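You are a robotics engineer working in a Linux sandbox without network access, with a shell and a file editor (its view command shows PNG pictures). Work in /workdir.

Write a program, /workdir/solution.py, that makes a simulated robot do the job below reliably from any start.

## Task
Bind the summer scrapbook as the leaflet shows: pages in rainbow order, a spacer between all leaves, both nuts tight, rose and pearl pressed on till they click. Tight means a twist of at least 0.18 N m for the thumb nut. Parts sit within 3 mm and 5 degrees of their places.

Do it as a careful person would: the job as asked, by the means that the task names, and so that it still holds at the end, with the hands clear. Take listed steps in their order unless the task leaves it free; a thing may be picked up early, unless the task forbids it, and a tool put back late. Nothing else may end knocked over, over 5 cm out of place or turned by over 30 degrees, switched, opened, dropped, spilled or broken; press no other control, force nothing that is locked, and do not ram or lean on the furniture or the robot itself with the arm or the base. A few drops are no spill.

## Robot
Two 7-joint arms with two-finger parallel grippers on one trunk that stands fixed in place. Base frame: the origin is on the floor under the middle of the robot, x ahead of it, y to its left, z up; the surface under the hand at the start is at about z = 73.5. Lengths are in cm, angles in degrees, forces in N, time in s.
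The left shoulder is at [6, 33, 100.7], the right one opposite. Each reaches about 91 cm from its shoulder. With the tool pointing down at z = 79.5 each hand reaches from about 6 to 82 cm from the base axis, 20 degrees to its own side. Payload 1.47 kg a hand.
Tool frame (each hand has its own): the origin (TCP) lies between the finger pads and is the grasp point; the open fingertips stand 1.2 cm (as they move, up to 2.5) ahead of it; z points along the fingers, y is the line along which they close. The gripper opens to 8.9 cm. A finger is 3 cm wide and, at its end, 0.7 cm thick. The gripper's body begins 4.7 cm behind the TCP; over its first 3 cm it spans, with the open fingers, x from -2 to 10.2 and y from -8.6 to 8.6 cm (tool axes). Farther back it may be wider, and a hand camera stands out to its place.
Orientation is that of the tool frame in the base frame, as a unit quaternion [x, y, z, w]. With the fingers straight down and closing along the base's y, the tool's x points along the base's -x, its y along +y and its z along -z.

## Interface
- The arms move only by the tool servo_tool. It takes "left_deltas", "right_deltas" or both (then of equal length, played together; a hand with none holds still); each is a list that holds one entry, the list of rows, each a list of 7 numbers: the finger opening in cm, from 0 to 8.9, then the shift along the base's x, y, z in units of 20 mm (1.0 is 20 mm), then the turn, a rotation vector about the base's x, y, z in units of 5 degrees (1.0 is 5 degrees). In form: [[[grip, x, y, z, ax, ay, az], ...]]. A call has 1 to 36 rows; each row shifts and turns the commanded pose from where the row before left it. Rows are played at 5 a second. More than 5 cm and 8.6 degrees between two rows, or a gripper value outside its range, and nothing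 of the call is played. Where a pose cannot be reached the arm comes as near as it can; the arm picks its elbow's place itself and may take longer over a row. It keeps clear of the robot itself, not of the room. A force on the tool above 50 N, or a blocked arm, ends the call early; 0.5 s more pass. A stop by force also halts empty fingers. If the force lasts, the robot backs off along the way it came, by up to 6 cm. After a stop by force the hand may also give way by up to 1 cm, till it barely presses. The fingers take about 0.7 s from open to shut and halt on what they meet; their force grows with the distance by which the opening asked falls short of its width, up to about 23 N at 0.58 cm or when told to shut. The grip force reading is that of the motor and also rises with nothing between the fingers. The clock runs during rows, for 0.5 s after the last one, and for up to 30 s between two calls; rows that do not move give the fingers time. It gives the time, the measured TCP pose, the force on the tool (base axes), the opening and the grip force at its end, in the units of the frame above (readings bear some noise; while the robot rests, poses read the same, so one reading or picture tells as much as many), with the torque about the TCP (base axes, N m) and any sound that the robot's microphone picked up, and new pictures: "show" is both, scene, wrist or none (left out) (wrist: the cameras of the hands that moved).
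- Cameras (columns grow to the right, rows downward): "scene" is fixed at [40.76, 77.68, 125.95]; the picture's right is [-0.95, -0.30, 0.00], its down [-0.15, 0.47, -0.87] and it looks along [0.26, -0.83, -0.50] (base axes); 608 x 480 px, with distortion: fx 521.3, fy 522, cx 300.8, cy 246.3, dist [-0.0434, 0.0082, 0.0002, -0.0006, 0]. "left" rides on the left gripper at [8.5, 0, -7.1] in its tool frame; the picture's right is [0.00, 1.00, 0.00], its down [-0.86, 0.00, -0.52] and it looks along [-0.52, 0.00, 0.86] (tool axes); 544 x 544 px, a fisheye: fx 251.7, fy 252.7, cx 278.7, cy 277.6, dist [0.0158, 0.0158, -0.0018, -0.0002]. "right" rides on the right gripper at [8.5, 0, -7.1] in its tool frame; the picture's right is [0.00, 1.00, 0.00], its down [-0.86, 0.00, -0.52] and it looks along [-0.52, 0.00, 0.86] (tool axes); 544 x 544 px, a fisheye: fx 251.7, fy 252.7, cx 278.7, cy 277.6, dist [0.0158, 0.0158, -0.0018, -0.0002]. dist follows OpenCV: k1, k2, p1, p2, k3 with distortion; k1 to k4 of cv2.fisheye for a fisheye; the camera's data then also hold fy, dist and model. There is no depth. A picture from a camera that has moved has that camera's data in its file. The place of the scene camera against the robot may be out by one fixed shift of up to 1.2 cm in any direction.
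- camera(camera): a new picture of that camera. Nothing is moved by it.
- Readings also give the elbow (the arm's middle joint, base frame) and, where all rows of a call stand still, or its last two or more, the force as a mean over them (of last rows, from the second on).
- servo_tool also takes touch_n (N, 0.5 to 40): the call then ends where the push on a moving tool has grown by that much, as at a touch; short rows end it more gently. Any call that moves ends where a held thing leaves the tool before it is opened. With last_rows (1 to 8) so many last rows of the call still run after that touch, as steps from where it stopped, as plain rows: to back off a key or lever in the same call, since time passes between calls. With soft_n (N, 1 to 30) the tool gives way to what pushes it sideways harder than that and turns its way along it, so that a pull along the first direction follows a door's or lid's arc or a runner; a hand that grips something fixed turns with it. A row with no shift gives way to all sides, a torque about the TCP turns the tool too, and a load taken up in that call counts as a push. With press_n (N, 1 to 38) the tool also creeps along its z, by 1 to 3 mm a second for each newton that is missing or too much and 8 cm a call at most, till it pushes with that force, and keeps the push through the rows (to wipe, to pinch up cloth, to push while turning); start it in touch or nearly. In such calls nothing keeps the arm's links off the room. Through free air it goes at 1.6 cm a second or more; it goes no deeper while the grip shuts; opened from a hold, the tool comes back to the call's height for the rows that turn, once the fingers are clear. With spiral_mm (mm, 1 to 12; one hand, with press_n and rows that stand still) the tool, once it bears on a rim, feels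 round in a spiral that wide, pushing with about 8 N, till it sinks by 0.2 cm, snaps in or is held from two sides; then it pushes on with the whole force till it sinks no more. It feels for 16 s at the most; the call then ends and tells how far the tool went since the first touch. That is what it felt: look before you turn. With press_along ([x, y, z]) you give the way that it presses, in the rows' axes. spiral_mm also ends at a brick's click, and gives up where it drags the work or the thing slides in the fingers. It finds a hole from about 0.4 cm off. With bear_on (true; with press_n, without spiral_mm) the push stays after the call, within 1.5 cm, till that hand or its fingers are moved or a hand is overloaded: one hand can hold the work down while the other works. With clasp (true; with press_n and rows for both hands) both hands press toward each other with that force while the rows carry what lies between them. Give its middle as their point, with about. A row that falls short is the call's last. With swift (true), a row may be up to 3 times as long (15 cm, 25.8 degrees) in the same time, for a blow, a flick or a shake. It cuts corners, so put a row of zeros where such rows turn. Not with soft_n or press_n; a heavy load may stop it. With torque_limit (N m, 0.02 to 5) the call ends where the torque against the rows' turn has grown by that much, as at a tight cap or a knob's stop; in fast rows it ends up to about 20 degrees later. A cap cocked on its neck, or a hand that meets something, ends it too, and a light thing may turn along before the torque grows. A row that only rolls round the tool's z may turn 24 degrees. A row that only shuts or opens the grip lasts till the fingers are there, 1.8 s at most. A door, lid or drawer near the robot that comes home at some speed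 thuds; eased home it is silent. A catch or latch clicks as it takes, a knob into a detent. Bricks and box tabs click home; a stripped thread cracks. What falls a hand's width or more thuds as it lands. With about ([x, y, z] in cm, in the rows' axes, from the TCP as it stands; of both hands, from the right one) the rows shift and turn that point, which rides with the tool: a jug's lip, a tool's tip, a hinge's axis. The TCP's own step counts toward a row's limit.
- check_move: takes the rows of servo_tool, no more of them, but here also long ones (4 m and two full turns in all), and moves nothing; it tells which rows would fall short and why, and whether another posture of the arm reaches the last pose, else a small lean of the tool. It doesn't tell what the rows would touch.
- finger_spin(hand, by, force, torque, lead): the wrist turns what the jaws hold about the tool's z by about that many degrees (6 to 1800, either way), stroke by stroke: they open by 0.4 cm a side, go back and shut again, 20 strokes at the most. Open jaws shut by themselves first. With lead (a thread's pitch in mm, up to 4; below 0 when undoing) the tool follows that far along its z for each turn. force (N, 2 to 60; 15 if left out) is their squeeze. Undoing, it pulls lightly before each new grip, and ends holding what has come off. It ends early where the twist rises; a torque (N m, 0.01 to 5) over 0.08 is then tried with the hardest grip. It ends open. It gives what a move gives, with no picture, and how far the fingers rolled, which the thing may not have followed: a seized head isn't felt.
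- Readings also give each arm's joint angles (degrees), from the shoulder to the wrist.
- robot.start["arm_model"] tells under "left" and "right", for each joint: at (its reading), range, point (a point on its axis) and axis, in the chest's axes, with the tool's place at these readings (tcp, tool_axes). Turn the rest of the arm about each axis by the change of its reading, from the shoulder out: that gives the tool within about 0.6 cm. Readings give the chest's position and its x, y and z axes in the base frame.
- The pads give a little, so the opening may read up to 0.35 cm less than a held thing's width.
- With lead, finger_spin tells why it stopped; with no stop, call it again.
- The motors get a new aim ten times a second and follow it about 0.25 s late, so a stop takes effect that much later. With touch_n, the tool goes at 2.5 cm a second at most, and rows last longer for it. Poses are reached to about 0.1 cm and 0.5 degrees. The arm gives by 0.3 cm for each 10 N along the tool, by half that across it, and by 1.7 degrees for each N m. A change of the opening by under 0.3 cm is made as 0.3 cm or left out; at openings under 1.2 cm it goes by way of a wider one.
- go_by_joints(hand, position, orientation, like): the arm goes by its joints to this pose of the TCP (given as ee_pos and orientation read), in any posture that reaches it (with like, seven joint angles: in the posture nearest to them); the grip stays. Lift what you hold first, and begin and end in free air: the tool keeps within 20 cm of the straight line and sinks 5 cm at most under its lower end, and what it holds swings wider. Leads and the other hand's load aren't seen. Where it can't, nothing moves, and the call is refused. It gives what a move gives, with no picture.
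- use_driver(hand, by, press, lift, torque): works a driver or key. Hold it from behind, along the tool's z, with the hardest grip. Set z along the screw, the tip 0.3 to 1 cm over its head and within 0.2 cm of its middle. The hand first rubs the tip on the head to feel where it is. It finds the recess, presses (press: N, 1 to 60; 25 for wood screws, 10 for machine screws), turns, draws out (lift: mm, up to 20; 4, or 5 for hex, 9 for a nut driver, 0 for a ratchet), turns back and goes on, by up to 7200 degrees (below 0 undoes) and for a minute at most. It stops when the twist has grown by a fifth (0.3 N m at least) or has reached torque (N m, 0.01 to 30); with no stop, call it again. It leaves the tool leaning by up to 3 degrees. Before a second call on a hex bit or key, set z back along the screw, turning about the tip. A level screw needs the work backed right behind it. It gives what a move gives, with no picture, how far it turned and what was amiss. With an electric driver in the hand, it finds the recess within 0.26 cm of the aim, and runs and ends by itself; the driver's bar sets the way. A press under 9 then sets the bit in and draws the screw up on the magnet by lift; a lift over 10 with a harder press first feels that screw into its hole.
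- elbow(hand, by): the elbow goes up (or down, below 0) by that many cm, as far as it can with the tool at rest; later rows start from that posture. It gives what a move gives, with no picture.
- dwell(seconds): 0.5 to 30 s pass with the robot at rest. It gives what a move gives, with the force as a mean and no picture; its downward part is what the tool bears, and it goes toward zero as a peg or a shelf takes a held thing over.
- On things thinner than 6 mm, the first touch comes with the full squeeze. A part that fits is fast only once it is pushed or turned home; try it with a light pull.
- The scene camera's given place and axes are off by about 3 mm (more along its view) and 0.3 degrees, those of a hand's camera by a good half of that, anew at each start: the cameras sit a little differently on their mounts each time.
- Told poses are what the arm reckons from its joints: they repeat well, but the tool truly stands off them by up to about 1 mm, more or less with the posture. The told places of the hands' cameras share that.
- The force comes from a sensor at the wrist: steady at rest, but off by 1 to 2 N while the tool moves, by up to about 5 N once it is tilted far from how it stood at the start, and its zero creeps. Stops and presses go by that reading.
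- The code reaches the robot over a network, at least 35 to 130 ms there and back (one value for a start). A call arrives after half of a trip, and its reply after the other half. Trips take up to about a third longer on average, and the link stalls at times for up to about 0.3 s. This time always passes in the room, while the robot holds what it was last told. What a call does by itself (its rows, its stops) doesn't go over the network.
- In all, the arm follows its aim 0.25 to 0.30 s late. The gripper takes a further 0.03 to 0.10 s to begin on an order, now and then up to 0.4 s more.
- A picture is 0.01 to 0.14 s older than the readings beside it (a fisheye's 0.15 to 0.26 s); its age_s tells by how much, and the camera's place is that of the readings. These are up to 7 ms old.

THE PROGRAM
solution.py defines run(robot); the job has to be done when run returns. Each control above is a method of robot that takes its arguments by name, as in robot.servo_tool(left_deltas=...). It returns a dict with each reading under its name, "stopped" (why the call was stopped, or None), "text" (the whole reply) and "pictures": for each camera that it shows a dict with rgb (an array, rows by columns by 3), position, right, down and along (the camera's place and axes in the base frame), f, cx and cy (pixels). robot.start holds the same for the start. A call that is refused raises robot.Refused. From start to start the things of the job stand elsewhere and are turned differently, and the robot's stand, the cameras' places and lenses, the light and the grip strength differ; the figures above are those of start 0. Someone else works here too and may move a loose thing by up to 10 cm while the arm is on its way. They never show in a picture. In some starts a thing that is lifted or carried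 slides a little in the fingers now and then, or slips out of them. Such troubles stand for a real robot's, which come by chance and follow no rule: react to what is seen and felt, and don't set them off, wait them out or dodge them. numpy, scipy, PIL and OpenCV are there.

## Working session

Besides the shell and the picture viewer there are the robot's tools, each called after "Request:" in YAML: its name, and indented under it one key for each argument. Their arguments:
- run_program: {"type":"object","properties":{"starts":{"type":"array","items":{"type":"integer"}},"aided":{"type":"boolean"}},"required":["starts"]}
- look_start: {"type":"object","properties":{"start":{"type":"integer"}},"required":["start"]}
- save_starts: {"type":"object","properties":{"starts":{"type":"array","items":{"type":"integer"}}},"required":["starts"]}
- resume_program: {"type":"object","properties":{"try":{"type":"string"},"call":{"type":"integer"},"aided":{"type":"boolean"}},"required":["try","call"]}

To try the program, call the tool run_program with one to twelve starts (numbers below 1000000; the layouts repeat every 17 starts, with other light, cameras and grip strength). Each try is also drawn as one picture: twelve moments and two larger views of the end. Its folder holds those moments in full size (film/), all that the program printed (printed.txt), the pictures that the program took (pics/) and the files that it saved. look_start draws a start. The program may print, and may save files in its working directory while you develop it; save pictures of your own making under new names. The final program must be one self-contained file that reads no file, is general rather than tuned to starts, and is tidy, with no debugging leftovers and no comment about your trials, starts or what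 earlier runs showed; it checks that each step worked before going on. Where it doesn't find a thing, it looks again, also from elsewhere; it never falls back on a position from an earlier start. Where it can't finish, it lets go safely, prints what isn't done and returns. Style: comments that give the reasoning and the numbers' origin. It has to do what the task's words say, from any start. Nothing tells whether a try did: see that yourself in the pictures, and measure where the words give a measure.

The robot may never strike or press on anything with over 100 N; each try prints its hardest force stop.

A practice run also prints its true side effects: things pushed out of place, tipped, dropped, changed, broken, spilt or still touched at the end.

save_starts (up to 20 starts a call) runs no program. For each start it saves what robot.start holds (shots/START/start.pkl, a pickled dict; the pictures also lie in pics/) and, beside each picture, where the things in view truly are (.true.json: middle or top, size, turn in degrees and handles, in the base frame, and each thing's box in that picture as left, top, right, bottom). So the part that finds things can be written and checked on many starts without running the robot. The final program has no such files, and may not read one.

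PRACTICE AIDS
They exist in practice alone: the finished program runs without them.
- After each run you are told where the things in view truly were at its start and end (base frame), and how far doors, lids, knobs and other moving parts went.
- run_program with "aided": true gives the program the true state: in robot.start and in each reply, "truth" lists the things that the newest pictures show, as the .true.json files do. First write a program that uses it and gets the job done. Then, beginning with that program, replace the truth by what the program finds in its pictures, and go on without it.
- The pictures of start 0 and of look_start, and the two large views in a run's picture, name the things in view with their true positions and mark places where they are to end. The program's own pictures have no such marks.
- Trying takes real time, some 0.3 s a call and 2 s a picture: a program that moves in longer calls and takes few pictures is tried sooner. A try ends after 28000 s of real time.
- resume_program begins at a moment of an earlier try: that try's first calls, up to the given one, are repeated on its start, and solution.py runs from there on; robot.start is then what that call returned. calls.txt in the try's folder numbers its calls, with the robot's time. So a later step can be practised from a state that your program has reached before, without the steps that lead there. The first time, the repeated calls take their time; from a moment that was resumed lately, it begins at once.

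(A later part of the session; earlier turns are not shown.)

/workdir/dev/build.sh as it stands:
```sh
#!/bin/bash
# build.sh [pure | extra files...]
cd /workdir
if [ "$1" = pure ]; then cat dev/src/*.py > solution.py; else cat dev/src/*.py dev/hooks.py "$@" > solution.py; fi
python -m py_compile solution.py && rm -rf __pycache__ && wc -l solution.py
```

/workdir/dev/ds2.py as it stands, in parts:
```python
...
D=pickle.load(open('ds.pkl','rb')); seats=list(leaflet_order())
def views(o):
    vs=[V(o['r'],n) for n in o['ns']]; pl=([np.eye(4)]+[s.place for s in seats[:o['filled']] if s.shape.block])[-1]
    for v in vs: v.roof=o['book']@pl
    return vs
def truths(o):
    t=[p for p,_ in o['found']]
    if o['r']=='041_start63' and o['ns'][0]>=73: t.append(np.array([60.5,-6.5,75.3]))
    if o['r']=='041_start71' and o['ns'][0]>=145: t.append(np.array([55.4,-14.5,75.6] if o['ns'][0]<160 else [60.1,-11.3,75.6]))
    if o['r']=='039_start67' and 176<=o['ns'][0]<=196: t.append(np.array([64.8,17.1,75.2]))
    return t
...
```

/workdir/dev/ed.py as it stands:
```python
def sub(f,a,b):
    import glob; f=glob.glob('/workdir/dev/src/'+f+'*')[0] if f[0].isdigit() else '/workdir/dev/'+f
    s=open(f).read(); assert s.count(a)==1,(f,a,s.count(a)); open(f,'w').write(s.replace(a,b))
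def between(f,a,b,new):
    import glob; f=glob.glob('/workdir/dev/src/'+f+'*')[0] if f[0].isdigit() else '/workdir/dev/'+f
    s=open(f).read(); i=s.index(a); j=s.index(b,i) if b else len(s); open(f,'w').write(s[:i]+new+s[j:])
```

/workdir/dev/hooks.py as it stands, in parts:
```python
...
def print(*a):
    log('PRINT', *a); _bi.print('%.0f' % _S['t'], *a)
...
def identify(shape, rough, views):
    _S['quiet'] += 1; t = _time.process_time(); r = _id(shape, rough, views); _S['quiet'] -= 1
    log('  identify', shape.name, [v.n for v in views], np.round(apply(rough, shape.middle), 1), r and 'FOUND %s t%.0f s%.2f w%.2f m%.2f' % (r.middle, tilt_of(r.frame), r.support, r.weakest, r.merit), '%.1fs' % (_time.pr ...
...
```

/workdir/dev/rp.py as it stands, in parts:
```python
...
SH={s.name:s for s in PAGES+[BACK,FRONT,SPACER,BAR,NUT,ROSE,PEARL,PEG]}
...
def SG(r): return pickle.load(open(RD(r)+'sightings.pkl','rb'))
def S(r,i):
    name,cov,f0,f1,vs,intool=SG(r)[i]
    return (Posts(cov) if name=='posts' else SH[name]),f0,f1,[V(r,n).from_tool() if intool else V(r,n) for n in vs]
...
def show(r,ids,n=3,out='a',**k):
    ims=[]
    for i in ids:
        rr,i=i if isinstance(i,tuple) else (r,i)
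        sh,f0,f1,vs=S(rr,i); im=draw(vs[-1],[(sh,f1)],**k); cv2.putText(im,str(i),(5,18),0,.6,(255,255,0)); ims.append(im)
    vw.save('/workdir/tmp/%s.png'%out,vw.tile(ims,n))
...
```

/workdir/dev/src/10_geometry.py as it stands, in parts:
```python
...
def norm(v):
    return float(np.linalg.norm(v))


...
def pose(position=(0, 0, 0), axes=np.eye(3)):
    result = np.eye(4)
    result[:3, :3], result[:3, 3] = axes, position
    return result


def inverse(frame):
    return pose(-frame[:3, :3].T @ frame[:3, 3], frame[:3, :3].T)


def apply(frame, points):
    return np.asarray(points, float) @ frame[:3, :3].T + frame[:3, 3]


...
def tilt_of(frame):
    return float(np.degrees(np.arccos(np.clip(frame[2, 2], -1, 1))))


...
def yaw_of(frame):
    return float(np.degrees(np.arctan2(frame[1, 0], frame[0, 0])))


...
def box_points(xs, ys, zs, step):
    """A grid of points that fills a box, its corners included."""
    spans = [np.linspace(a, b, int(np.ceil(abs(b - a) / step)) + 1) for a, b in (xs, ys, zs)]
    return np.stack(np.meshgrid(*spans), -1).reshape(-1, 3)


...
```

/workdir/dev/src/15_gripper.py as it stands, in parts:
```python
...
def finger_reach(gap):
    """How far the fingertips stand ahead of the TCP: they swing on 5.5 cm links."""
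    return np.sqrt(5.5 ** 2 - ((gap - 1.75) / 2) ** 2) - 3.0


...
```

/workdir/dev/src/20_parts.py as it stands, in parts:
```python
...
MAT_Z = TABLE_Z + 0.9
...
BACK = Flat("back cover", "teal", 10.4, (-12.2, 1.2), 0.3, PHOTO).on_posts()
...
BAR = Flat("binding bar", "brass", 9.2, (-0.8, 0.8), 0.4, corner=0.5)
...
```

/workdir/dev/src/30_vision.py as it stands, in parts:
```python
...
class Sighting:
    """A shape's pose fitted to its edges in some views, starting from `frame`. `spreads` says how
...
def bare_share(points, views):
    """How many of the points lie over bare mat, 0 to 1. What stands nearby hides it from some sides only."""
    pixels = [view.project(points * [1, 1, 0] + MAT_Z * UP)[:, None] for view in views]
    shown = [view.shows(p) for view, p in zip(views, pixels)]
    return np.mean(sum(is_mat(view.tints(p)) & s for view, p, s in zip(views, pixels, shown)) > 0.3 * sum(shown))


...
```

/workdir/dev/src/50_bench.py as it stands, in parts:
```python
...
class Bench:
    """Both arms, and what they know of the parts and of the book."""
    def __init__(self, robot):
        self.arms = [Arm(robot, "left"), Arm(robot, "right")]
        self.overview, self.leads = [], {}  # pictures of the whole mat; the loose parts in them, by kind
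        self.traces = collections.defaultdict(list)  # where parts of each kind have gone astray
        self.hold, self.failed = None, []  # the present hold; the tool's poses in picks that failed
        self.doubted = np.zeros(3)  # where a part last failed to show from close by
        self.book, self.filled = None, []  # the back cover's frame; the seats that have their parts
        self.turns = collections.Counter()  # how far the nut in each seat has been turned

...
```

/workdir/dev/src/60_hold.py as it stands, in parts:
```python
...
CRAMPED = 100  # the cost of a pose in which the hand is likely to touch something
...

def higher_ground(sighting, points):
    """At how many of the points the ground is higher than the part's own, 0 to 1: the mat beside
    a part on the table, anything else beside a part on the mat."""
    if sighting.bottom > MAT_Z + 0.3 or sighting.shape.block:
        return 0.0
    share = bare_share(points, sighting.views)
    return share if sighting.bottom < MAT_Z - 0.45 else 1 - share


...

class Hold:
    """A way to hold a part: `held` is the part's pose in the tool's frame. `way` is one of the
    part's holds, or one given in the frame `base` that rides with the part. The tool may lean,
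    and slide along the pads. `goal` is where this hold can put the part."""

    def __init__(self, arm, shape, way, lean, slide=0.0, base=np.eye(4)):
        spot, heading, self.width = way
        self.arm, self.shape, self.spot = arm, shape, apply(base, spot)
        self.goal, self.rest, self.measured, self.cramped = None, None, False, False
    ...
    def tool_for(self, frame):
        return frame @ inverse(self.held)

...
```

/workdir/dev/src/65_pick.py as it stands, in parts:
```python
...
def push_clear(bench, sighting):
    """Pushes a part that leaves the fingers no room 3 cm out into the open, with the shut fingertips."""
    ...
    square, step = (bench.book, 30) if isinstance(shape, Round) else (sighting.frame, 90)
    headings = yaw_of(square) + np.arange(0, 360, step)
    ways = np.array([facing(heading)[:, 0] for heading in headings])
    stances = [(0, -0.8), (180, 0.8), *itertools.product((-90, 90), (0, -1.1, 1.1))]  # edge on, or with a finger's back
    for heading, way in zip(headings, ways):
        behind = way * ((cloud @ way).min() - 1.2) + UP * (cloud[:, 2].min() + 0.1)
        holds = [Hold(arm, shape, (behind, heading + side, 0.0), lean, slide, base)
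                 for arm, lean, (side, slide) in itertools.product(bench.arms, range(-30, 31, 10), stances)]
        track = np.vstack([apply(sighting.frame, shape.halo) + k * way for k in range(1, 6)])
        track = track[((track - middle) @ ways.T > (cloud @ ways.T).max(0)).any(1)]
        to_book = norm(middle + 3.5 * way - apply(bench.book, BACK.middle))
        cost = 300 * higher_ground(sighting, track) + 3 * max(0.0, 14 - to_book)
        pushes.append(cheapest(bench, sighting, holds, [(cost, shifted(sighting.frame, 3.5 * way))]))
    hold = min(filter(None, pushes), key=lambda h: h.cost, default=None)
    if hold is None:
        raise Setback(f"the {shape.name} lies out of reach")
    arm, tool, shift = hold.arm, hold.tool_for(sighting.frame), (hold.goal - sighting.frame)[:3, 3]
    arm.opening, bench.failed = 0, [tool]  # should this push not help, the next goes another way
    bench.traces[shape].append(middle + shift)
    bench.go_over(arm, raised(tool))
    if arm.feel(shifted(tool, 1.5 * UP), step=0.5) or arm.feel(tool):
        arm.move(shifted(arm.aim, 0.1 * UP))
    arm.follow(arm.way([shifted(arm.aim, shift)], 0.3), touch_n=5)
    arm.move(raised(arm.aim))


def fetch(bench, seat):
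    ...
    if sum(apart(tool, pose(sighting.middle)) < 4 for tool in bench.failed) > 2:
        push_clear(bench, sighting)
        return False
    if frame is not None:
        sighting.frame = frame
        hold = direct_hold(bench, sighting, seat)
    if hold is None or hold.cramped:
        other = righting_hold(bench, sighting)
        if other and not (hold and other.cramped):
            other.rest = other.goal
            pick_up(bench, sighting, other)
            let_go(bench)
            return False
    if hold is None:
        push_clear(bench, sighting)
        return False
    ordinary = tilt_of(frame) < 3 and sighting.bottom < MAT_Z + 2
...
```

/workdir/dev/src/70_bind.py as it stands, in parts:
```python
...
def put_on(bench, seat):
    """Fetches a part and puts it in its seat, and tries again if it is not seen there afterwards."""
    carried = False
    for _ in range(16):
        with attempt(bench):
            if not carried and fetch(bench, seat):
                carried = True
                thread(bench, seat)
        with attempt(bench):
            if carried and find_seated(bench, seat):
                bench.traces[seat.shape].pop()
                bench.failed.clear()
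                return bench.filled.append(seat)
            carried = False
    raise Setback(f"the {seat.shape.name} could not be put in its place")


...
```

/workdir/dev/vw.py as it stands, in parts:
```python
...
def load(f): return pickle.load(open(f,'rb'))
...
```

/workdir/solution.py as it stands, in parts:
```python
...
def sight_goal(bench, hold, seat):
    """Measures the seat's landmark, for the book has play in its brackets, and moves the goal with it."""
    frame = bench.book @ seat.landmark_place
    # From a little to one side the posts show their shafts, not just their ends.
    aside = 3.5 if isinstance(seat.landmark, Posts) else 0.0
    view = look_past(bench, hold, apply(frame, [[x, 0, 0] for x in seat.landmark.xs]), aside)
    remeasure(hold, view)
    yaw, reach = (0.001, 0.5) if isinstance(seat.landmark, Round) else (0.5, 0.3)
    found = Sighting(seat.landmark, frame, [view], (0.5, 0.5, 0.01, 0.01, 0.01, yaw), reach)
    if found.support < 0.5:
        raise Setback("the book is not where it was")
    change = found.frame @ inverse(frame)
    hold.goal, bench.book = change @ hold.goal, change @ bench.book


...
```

View /workdir/tmp/a.png

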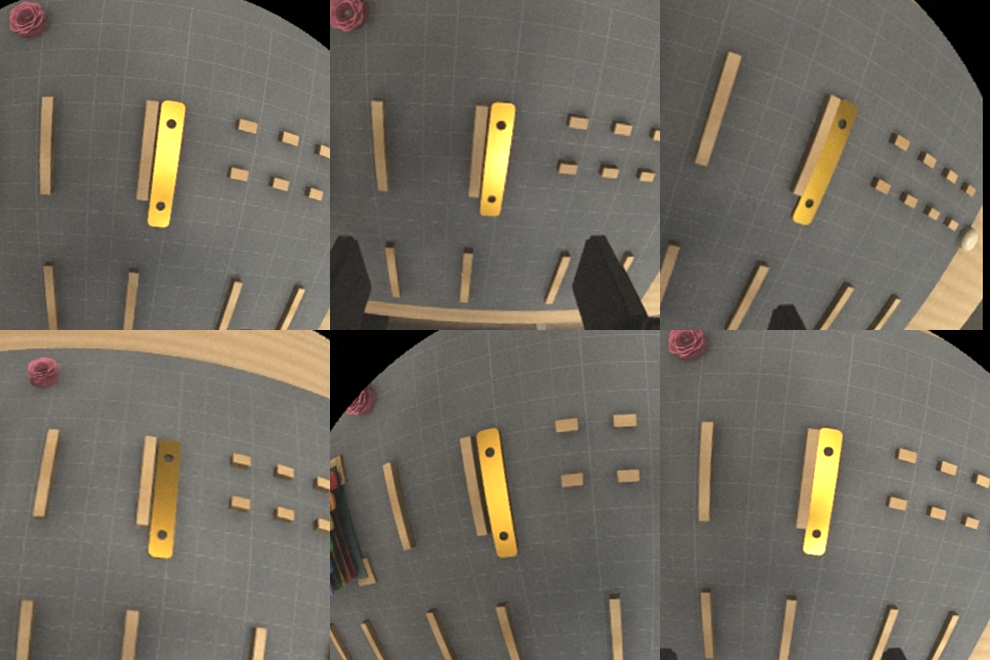

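```bash
cd /workdir/dev && cat > t19.py <<'E'
from ds2 import *
st=pickle.load(open('/workdir/shots/16/start.pkl','rb'))
class R: start=st
import rp
class Stop(Exception): pass
def hd(b,s,h):
    if not h: return None
    a=h.tool_for(s.frame)
    return '%s:%.0f%s'%(np.round(np.degrees(np.arctan2(*(h.goal-s.frame)[1::-1,3]))),h.cost,'CR'*bool(h.cramped))
cases=[]
for i in (127,128,131,140,152,153,154,156)+tuple(k for k,o in enumerate(D) if o['r']=='041_start74' and o['ns'][0] in (117,122,127,181)):
    o=D[i]; sh=SH[o['name']]; t=(truths(o) or [np.array([65.9,-10.8,75.3])])[-1]; ro=min(o['rough'],key=lambda r:norm(apply(r,sh.middle)-t)); cases.append((i,o,sh,ro))
d=pickle.load(open('/workdir/runs/043_start105/state_14.pkl','rb'))
for n in (141,164,176): cases.append((n,dict(r='043_start105',ns=range(n,n+5),book=d['book'],filled=14),BAR,pose([65.45,-29.8,74.8])))
for i,o,sh,ro in cases:
    vs=views(o); s=identify(sh,ro,vs)
    if not s: print(i,'none'); continue
    b=Bench(R); b.book=o['book']; b.filled=seats[:o['filled']]
    print(i,o['r'],o['ns'][0],sh.name,apply(inverse(b.book),s.middle),'t%.0f'%tilt_of(s.frame),b.height)
    def go(arm,tool): raise Stop(sys._getframe(1).f_locals['pushes'])
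    b.go_over=go
    try: push_clear(b,s)
    except Stop as e: print('   push',[hd(b,s,h) for h in sorted(filter(None,e.args[0]),key=lambda h:h.cost)])
    except Setback as e: print('   push',e)
E
python t19.py > /tmp/push_old.txt; python - <<'E'
from ed import *
between('60','def higher_ground','class Hold','''def obstruction(sighting, points):
    """The cost of ground under the points that is higher than the part's own: the mat beside a part on
    the table, anything else beside a part on the mat. The very corner of a rail is enough to stop a finger."""
    if sighting.bottom > MAT_Z + 0.3 or sighting.shape.block:
        return 0.0
    bare = bare_share(points, sighting.views)
    share = bare if sighting.bottom < MAT_Z - 0.45 else 1 - bare
    return CRAMPED * (min(1, share / 0.03) + share)


def clutter(sighting, tool, width):
    """The cost of what is under the fingers."""
    tip = finger_reach(width)
    soles = np.vstack([box_points((-1.7, 1.7), (side * (width / 2 + 0.3), side * (width / 2 + 1.5)), (tip, tip), 0.3)
                       for side in (-1, 1)])
    return obstruction(sighting, apply(tool, soles))


''')
between('65','        track = np.vstack','        pushes.append','''        track = np.vstack([apply(sighting.frame, shape.face) + k * way for k in np.arange(0, 5, 0.3)])
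        track = track[((track - middle) @ ways.T > (cloud @ ways.T).max(0) + 0.3).any(1)]
        end = middle + 3.5 * way
        cost = obstruction(sighting, track) + 3 * max(0.0, 14 - norm(end - apply(bench.book, BACK.middle)))
        cost += 2 * CRAMPED * sum(norm(end - earlier) < 1 for earlier in bench.pushes)
''')
sub('65','''    arm.opening, bench.failed = 0, [tool]  # should this push not help, the next goes another way
''','''    arm.opening, bench.failed = 0, []
    bench.pushes.append(middle + shift)  # should this push not help, the next goes another way
''')
sub('50','''        self.doubted =''','''        self.pushes = []  # the places toward which the present part has been pushed
        self.doubted =''')
sub('70','''                bench.failed.clear()
''','''                bench.failed, bench.pushes = [], []
''')
E
python t19.py > /tmp/push_new.txt; paste -d'\n' /tmp/push_old.txt /tmp/push_new.txt | uniq | cut -c1-200
```

```text
127 041_start63 97 spacer [ -5.75 -13.17   0.63] t87 4.8
   push ['-10.0:144', '170.0:201CR']
   push ['-10.0:163', '170.0:168CR']
128 041_start63 103 spacer [ -5.84 -13.94   0.74] t79 4.8
   push ['-10.0:185', '170.0:267CR']
   push ['-10.0:77', '170.0:156CR']
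131 041_start63 126 spacer [ -5.84 -13.89   0.55] t83 4.8
   push ['-10.0:160', '170.0:274CR']
   push ['-10.0:38', '170.0:156CR']
140 041_start63 172 spacer [ -5.79 -13.15   0.41] t87 4.8
   push ['-10.0:339CR', '170.0:348CR']
   push ['-10.0:266CR', '170.0:300CR']
152 041_start71 154 pearl [-10.76 -11.62   0.78] t94 6.1
   push ['179.0:5', '29.0:38', '-151.0:56', '89.0:62', '59.0:68', '-1.0:79', '149.0:95', '-121.0:109', '-31.0:122CR', '-91.0:123CR', '-61.0:142CR', '119.0:177']
   push ['179.0:5', '29.0:23', '-151.0:56', '59.0:89', '-121.0:109', '149.0:110', '-31.0:122CR', '-91.0:123CR', '-1.0:126', '-61.0:142CR', '89.0:151', '119.0:228']
153 041_start71 160 pearl [-6.04 -7.84  0.87] t89 6.1
   push ['89.0:259CR', '-91.0:268CR']
   push ['89.0:171CR', '-91.0:267CR']
154 041_start71 165 pearl [-6.05 -7.82  0.82] t90 6.1
   push ['89.0:231CR', '-91.0:256CR']
   push ['89.0:181CR', '-91.0:265CR']
156 041_start71 183 pearl [-6.01 -7.82  0.77] t90 6.1
   push ['-91.0:289CR', '89.0:289CR']
   push ['-91.0:284CR', '89.0:294CR']
168 041_start74 117 thumb nut [-0.44  2.12  0.83] t148 6.1
   push ['1.0:233CR', '-179.0:234CR']
   push ['1.0:252CR', '-179.0:260CR']
169 041_start74 122 thumb nut [-0.46  2.14  0.44] t170 6.1
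   push ['1.0:242CR', '-179.0:243CR']
   push ['1.0:252CR', '-179.0:259CR']
170 041_start74 127 thumb nut [-0.46  2.13  0.43] t171 6.1
   push ['1.0:239CR', '-179.0:244CR']
   push ['1.0:252CR', '-179.0:258CR']
180 041_start74 181 thumb nut [-0.41  2.11  0.41] t168 6.1
   push ['-179.0:241CR', '1.0:251CR']
   push ['1.0:257CR', '-179.0:259CR']
141 043_start105 141 binding bar [ -0.69 -27.     0.02] t0 5.7
   push ['90.0:34', '-180.0:73', '0.0:98', '-90.0:146CR']
   push ['0.0:4', '-180.0:23', '90.0:124', '-90.0:218CR']
164 043_start105 164 binding bar [ -0.67 -26.77   0.04] t2 5.7
   push ['90.0:33', '-180.0:73', '0.0:115', '-90.0:142CR']
   push ['0.0:21', '-180.0:23', '90.0:122', '-90.0:169CR']
176 043_start105 176 binding bar [ -0.66 -26.78   0.12] t3 5.7
   push ['90.0:33', '-180.0:73', '0.0:107', '-90.0:141CR']
   push ['0.0:12', '-180.0:23', '90.0:122', '-90.0:169CR']
```

```bash
cd /workdir/dev && python - <<'E'
from ed import *
sub('65','''        if other and not (hold and other.cramped):''','''        if other and (hold is None or other.cost + 30 < hold.cost):''')
sub('70','for _ in range(16):','for _ in range(24):')
E
grep -n -B12 -A8 "not where it was" ../runs/043_start107/log.txt | cut -c1-210; grep -c "not where it was" ../runs/04[13]*/log.txt | grep -v ":0"
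```

```text
202- 249.8     fit41 orange page last_look<pick_up [31] [ 53.5  -19.55  75.51] rv[-0.1  0. ] yaw 0.0 d [-0.03  0.   -0.01] [-0.1  0.  -0. ] sup 1.00 weak 1.00 vis 0.80 paint 0.75
203- 249.8     fit42 orange page last_look<pick_up [30, 31] [ 53.52 -19.55  75.53] rv[-0.2  0. ] yaw 0.0 d [-0.01  0.    0.01] [-0.2  0.   0. ] sup 1.00 weak 1.00 vis 0.90 paint 0.81
204- 253.0 #114 R command<pick_up  [ 53.53 -26.41  77.31] rv[ 0. -0.] yaw 0.2 e[-0.    0.04 -1.44][-0.  -0.   0.2] F [-0.1, -0.3, 0.2] Tz 0.0 gap 8.08 0.0   
205- 254.2 #115 R command<grip  [ 53.55 -26.41  77.38] rv[ 0. -0.] yaw 0.2 e[0.02 0.04 0.02][-0.  -0.   0.2] F [0.0, -0.3, 0.4] Tz 0.0 gap 7.0 21.9   
206- 256.3 #116 R command<move  [ 53.51 -26.41  86.72] rv[ 0. -0.] yaw 0.2 e[-0.02  0.04  9.36][-0.  -0.   0.2] F [0.0, -0.2, -0.3] Tz 0.0 gap 7.0 21.8   
207- 258.8 #117 R command<move  [56.8  -6.4  86.73] rv[ 0.1 -0.2] yaw 0.7 e[ 3.27 20.03 -0.  ][ 0.1 -0.2  0.5] F [-0.1, -0.2, -0.3] Tz 0.0 gap 7.0 22.2   
208- 258.8   look v032 look_past<sight_goal
209- 258.8     fit43 orange page remeasure<sight_goal [32] [-0.01 -6.84  1.87] rv[-0.  -0.1] yaw 0.1 d [-0.01  0.06  0.01] [-0.  -0.1 -0.1] sup 0.97 weak 0.85 vis 0.65 paint 0.75
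210- 258.8     fit44 orange page remeasure<sight_goal [32] [-0.01 -6.83  1.86] rv[-0.  -0.2] yaw 0.1 d [-0.01  0.07  0.01] [-0.  -0.2 -0.1] sup 0.97 weak 0.85 vis 0.65 paint 0.75
211- 258.8     fit45 orange page remeasure<sight_goal [32] [-0.01 -6.83  1.86] rv[-0.  -0.2] yaw 0.1 d [-0.01  0.07  0.01] [-0.  -0.2 -0.1] sup 0.97 weak 0.85 vis 0.65 paint 0.75
212- 258.8     fit46 orange page remeasure<sight_goal [32] [-0.01 -6.84  1.86] rv[-0.  -0.2] yaw 0.1 d [-0.01  0.06  0.01] [-0.  -0.2 -0.1] sup 0.97 weak 0.85 vis 0.65 paint 0.75
213- 258.8     fit47 posts sight_goal<thread [32] [66.28 -2.99 74.79] rv[0. 0.] yaw 1.1 d [ 0.09 -0.17 -0.  ] [ 0.  -0.   0.6] sup 0.49 weak 0.19 vis 1.00 
214: 258.8 PRINT the book is not where it was
215- 260.4 #119 R command<move  [56.81 -6.41 86.73] rv[ 0.1 -0.2] yaw 0.1 e[-0.01  0.   -0.01][ 0.1 -0.1 -0.5] F [-0.2, -0.3, -0.4] Tz 0.0 gap 7.0 22.1   
216- 262.9 #120 R command<move  [ 53.6  -26.36  86.74] rv[-0.2  0.1] yaw 0.1 e[ -3.21 -19.95  -0.  ][-0.3  0.3 -0. ] F [0.0, -0.3, -0.3] Tz 0.0 gap 7.0 21.8   
217- 267.3 #121 R command<feel  [ 53.61 -26.41  79.41] rv[-0.2  0.2] yaw 0.1 e[ 0.03 -0.04 -7.34][-0.1  0.2 -0. ] F [0.1, -0.1, -0.4] Tz 0.01 gap 7.0 21.9   
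218- 272.6 #122 R command<feel  [ 53.64 -26.38  77.37] rv[ 0. -0.] yaw 0.1 e[ 0.06 -0.   -2.01][ 0.1 -0.  -0. ] F [0.3, -0.3, -0.2] Tz -0.01 gap 7.0 22.0 STOP stopped in row 23 (right hand): the force on the to
219- 272.6   RELEASE orange page [-12.58 -16.72  -0.89  -0.04   0.11  -0.42] [ 0.3 -0.3 -0.2]
220- 273.9 #123 R command<grip  [ 53.64 -26.38  77.37] rv[ 0. -0.] yaw 0.1 e[0. 0. 0.][0. 0. 0.] F [0.0, -0.4, -0.3] Tz -0.01 gap 7.6 0.1   
221- 275.8 #124 R command<move  [ 53.56 -26.39  86.76] rv[ 0. -0.] yaw 0.1 e[-0.08 -0.01  9.39][0. 0. 0.] F [0.1, -0.4, -0.4] Tz 0.0 gap 7.6 0.1   
222- 277.7 #125 R command<move  [ 58.39 -11.37  86.74] rv[-0.   0.2] yaw 22.5 e[ 4.79 15.01 -0.02][-0.   0.2 22.4] F [0.0, -0.2, -0.2] Tz 0.0 gap 8.88 0.0   
../runs/043_start107/log.txt:1
```

```bash
cd /workdir/dev && for r in ../runs/041* ../runs/043*; do echo -n "$r "; grep " posts sight_goal" $r/log.txt | sed 's/.*sup \([0-9.]*\).*/\1/' | sort -n | head -4 | tr '\n' ' '; echo; done; grep " posts sight_goal" ../runs/043_start107/log.txt | cut -c1-170 | head -8; python - <<'E'
from rp import *
ids=[i for i,s in enumerate(SG('043_start107')) if s[0]=='posts'][1:7]
show('043_start107',ids,3,size=330)
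E
```

```text
../runs/041_start62 0.80 0.82 0.84 0.84 
../runs/041_start63 0.82 0.84 0.87 0.89 
../runs/041_start64 0.81 0.84 0.85 0.87 
../runs/041_start68 0.72 0.79 0.82 0.82 
../runs/041_start71 0.72 0.80 0.85 0.85 
../runs/041_start74 0.71 0.80 0.82 0.86 
../runs/041_start78 0.71 0.84 0.84 0.86 
../runs/041_start83 0.73 0.78 0.84 0.85 
../runs/041_start84 0.75 0.77 0.77 0.78 
../runs/041_start86 0.74 0.77 0.83 0.83 
../runs/041_start87 0.81 0.82 0.83 0.84 
../runs/041_start92 0.74 0.78 0.82 0.83 
../runs/043_start100 0.74 0.76 0.78 0.84 
../runs/043_start101 0.76 0.79 0.86 0.86 
../runs/043_start102 0.74 0.84 0.85 0.85 
../runs/043_start103 0.78 0.78 0.79 0.79 
../runs/043_start104 0.64 0.65 0.67 0.69 
../runs/043_start105 0.68 0.81 0.82 0.83 
../runs/043_start106 0.69 0.76 0.77 0.78 
../runs/043_start107 0.49 0.80 0.80 0.87 
../runs/043_start108 0.71 0.80 0.83 0.87 
../runs/043_start109 0.77 0.77 0.78 0.83 
../runs/043_start110 0.75 0.77 0.81 0.83 
../runs/043_start112 0.75 0.84 0.85 0.87 
 112.5     fit8 posts sight_goal<thread [17] [66.18 -2.88 74.79] rv[-0.  0.] yaw 0.3 d [-0.13  0.2   0.  ] [-0.   0.   0.2] sup 0.94 weak 0.90 vis 1.00 
 164.6     fit21 posts sight_goal<thread [22] [66.28 -3.   74.79] rv[0. 0.] yaw 0.3 d [ 0.1  -0.12  0.  ] [ 0. -0.  0.] sup 0.94 weak 0.88 vis 1.00 
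 206.7     fit34 posts sight_goal<thread [27] [66.2  -2.82 74.79] rv[0. 0.] yaw 0.4 d [-0.09  0.18  0.  ] [ 0.  -0.   0.1] sup 0.93 weak 0.93 vis 1.00 
 258.8     fit47 posts sight_goal<thread [32] [66.28 -2.99 74.79] rv[0. 0.] yaw 1.1 d [ 0.09 -0.17 -0.  ] [ 0.  -0.   0.6] sup 0.49 weak 0.19 vis 1.00 
 316.8     fit59 posts sight_goal<thread [45] [66.32 -3.06 74.87] rv[ 0. -0.] yaw 0.3 d [ 0.07  0.02 -0.  ] [ 0.  -0.  -0.3] sup 0.93 weak 0.90 vis 1.00 
 359.3     fit72 posts sight_goal<thread [50] [66.22 -2.83 74.87] rv[ 0. -0.] yaw 0.5 d [-0.1   0.23 -0.  ] [ 0.  -0.   0.2] sup 0.90 weak 0.88 vis 1.00 
 411.3     fit85 posts sight_goal<thread [55] [66.28 -3.03 74.86] rv[ 0. -0.] yaw 0.5 d [ 0.06 -0.2  -0.  ] [ 0.   0.  -0.1] sup 0.87 weak 0.87 vis 1.00 
 452.3     fit98 posts sight_goal<thread [60] [66.19 -2.84 74.87] rv[ 0. -0.] yaw 0.7 d [-0.09  0.2   0.  ] [ 0.  -0.   0.2] sup 0.88 weak 0.88 vis 1.00 
```

View /workdir/tmp/a.png

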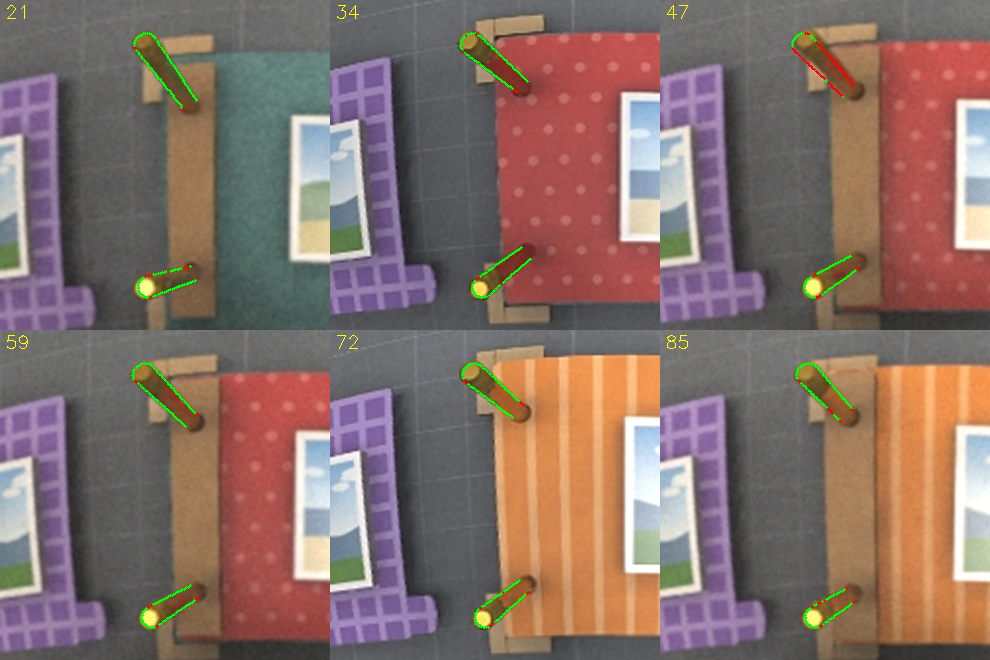

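```bash
cd /workdir/dev && cat > t20.py <<'E'
from rp import *
import multiprocessing as mp
cv2.setNumThreads(1)
def one(r):
    out=[]
    for i,s in enumerate(SG(r)):
        if s[0]!='posts': continue
        sh,f0,f1,vs=S(r,i)
        a,b=(Sighting(sh,f0,vs,(0.5,0.5,0.01,0.01,0.01,0.5),k) for k in (0.3,0.5))
        out.append((r,i,a.support,b.support,norm((a.frame-b.frame)[:3,3]),abs(yaw_of(a.frame)-yaw_of(b.frame)),a.weakest,b.weakest))
    return out
rs=[p.split('/')[-1] for p in sorted(glob.glob('/workdir/runs/04[13]_start*')) if not p.endswith('png')]
with mp.Pool(2) as p: R=sum(p.map(one,rs),[])
print(len(R))
for x in R:
    if abs(x[2]-x[3])>0.08 or x[4]>0.03 or x[5]>0.4: print(x[0],x[1],np.round(x[2:],2))
E
python t20.py
```

```text
363
043_start104 209 [0.64 0.56 0.12 0.68 0.57 0.47]
043_start104 218 [0.69 0.56 0.09 0.45 0.6  0.53]
043_start104 250 [0.79 0.67 0.02 0.05 0.59 0.62]
043_start107 47 [0.49 0.91 0.08 0.78 0.19 0.87]
```

```bash
cd /workdir/dev && python - <<'E'
from ed import *
sub('70','''    yaw, reach = (0.001, 0.5) if isinstance(seat.landmark, Round) else (0.5, 0.3)
    found = Sighting(seat.landmark, frame, [view], (0.5, 0.5, 0.01, 0.01, 0.01, yaw), reach)
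''','''    yaw, reaches = (0.001, [0.5]) if isinstance(seat.landmark, Round) else (0.5, [0.3, 0.5])
    fits = [Sighting(seat.landmark, frame, [view], (0.5, 0.5, 0.01, 0.01, 0.01, yaw), reach) for reach in reaches]
    found = max(fits, key=lambda s: s.support)
''')
E
./build.sh pure; python -m pyflakes ../solution.py 2>&1 | head; awk 'length>120' ../solution.py; ./build.sh; cp -r src src_bak6
```

```text
1810 solution.py
python3.13: No module named pyflakes
1917 solution.py
```

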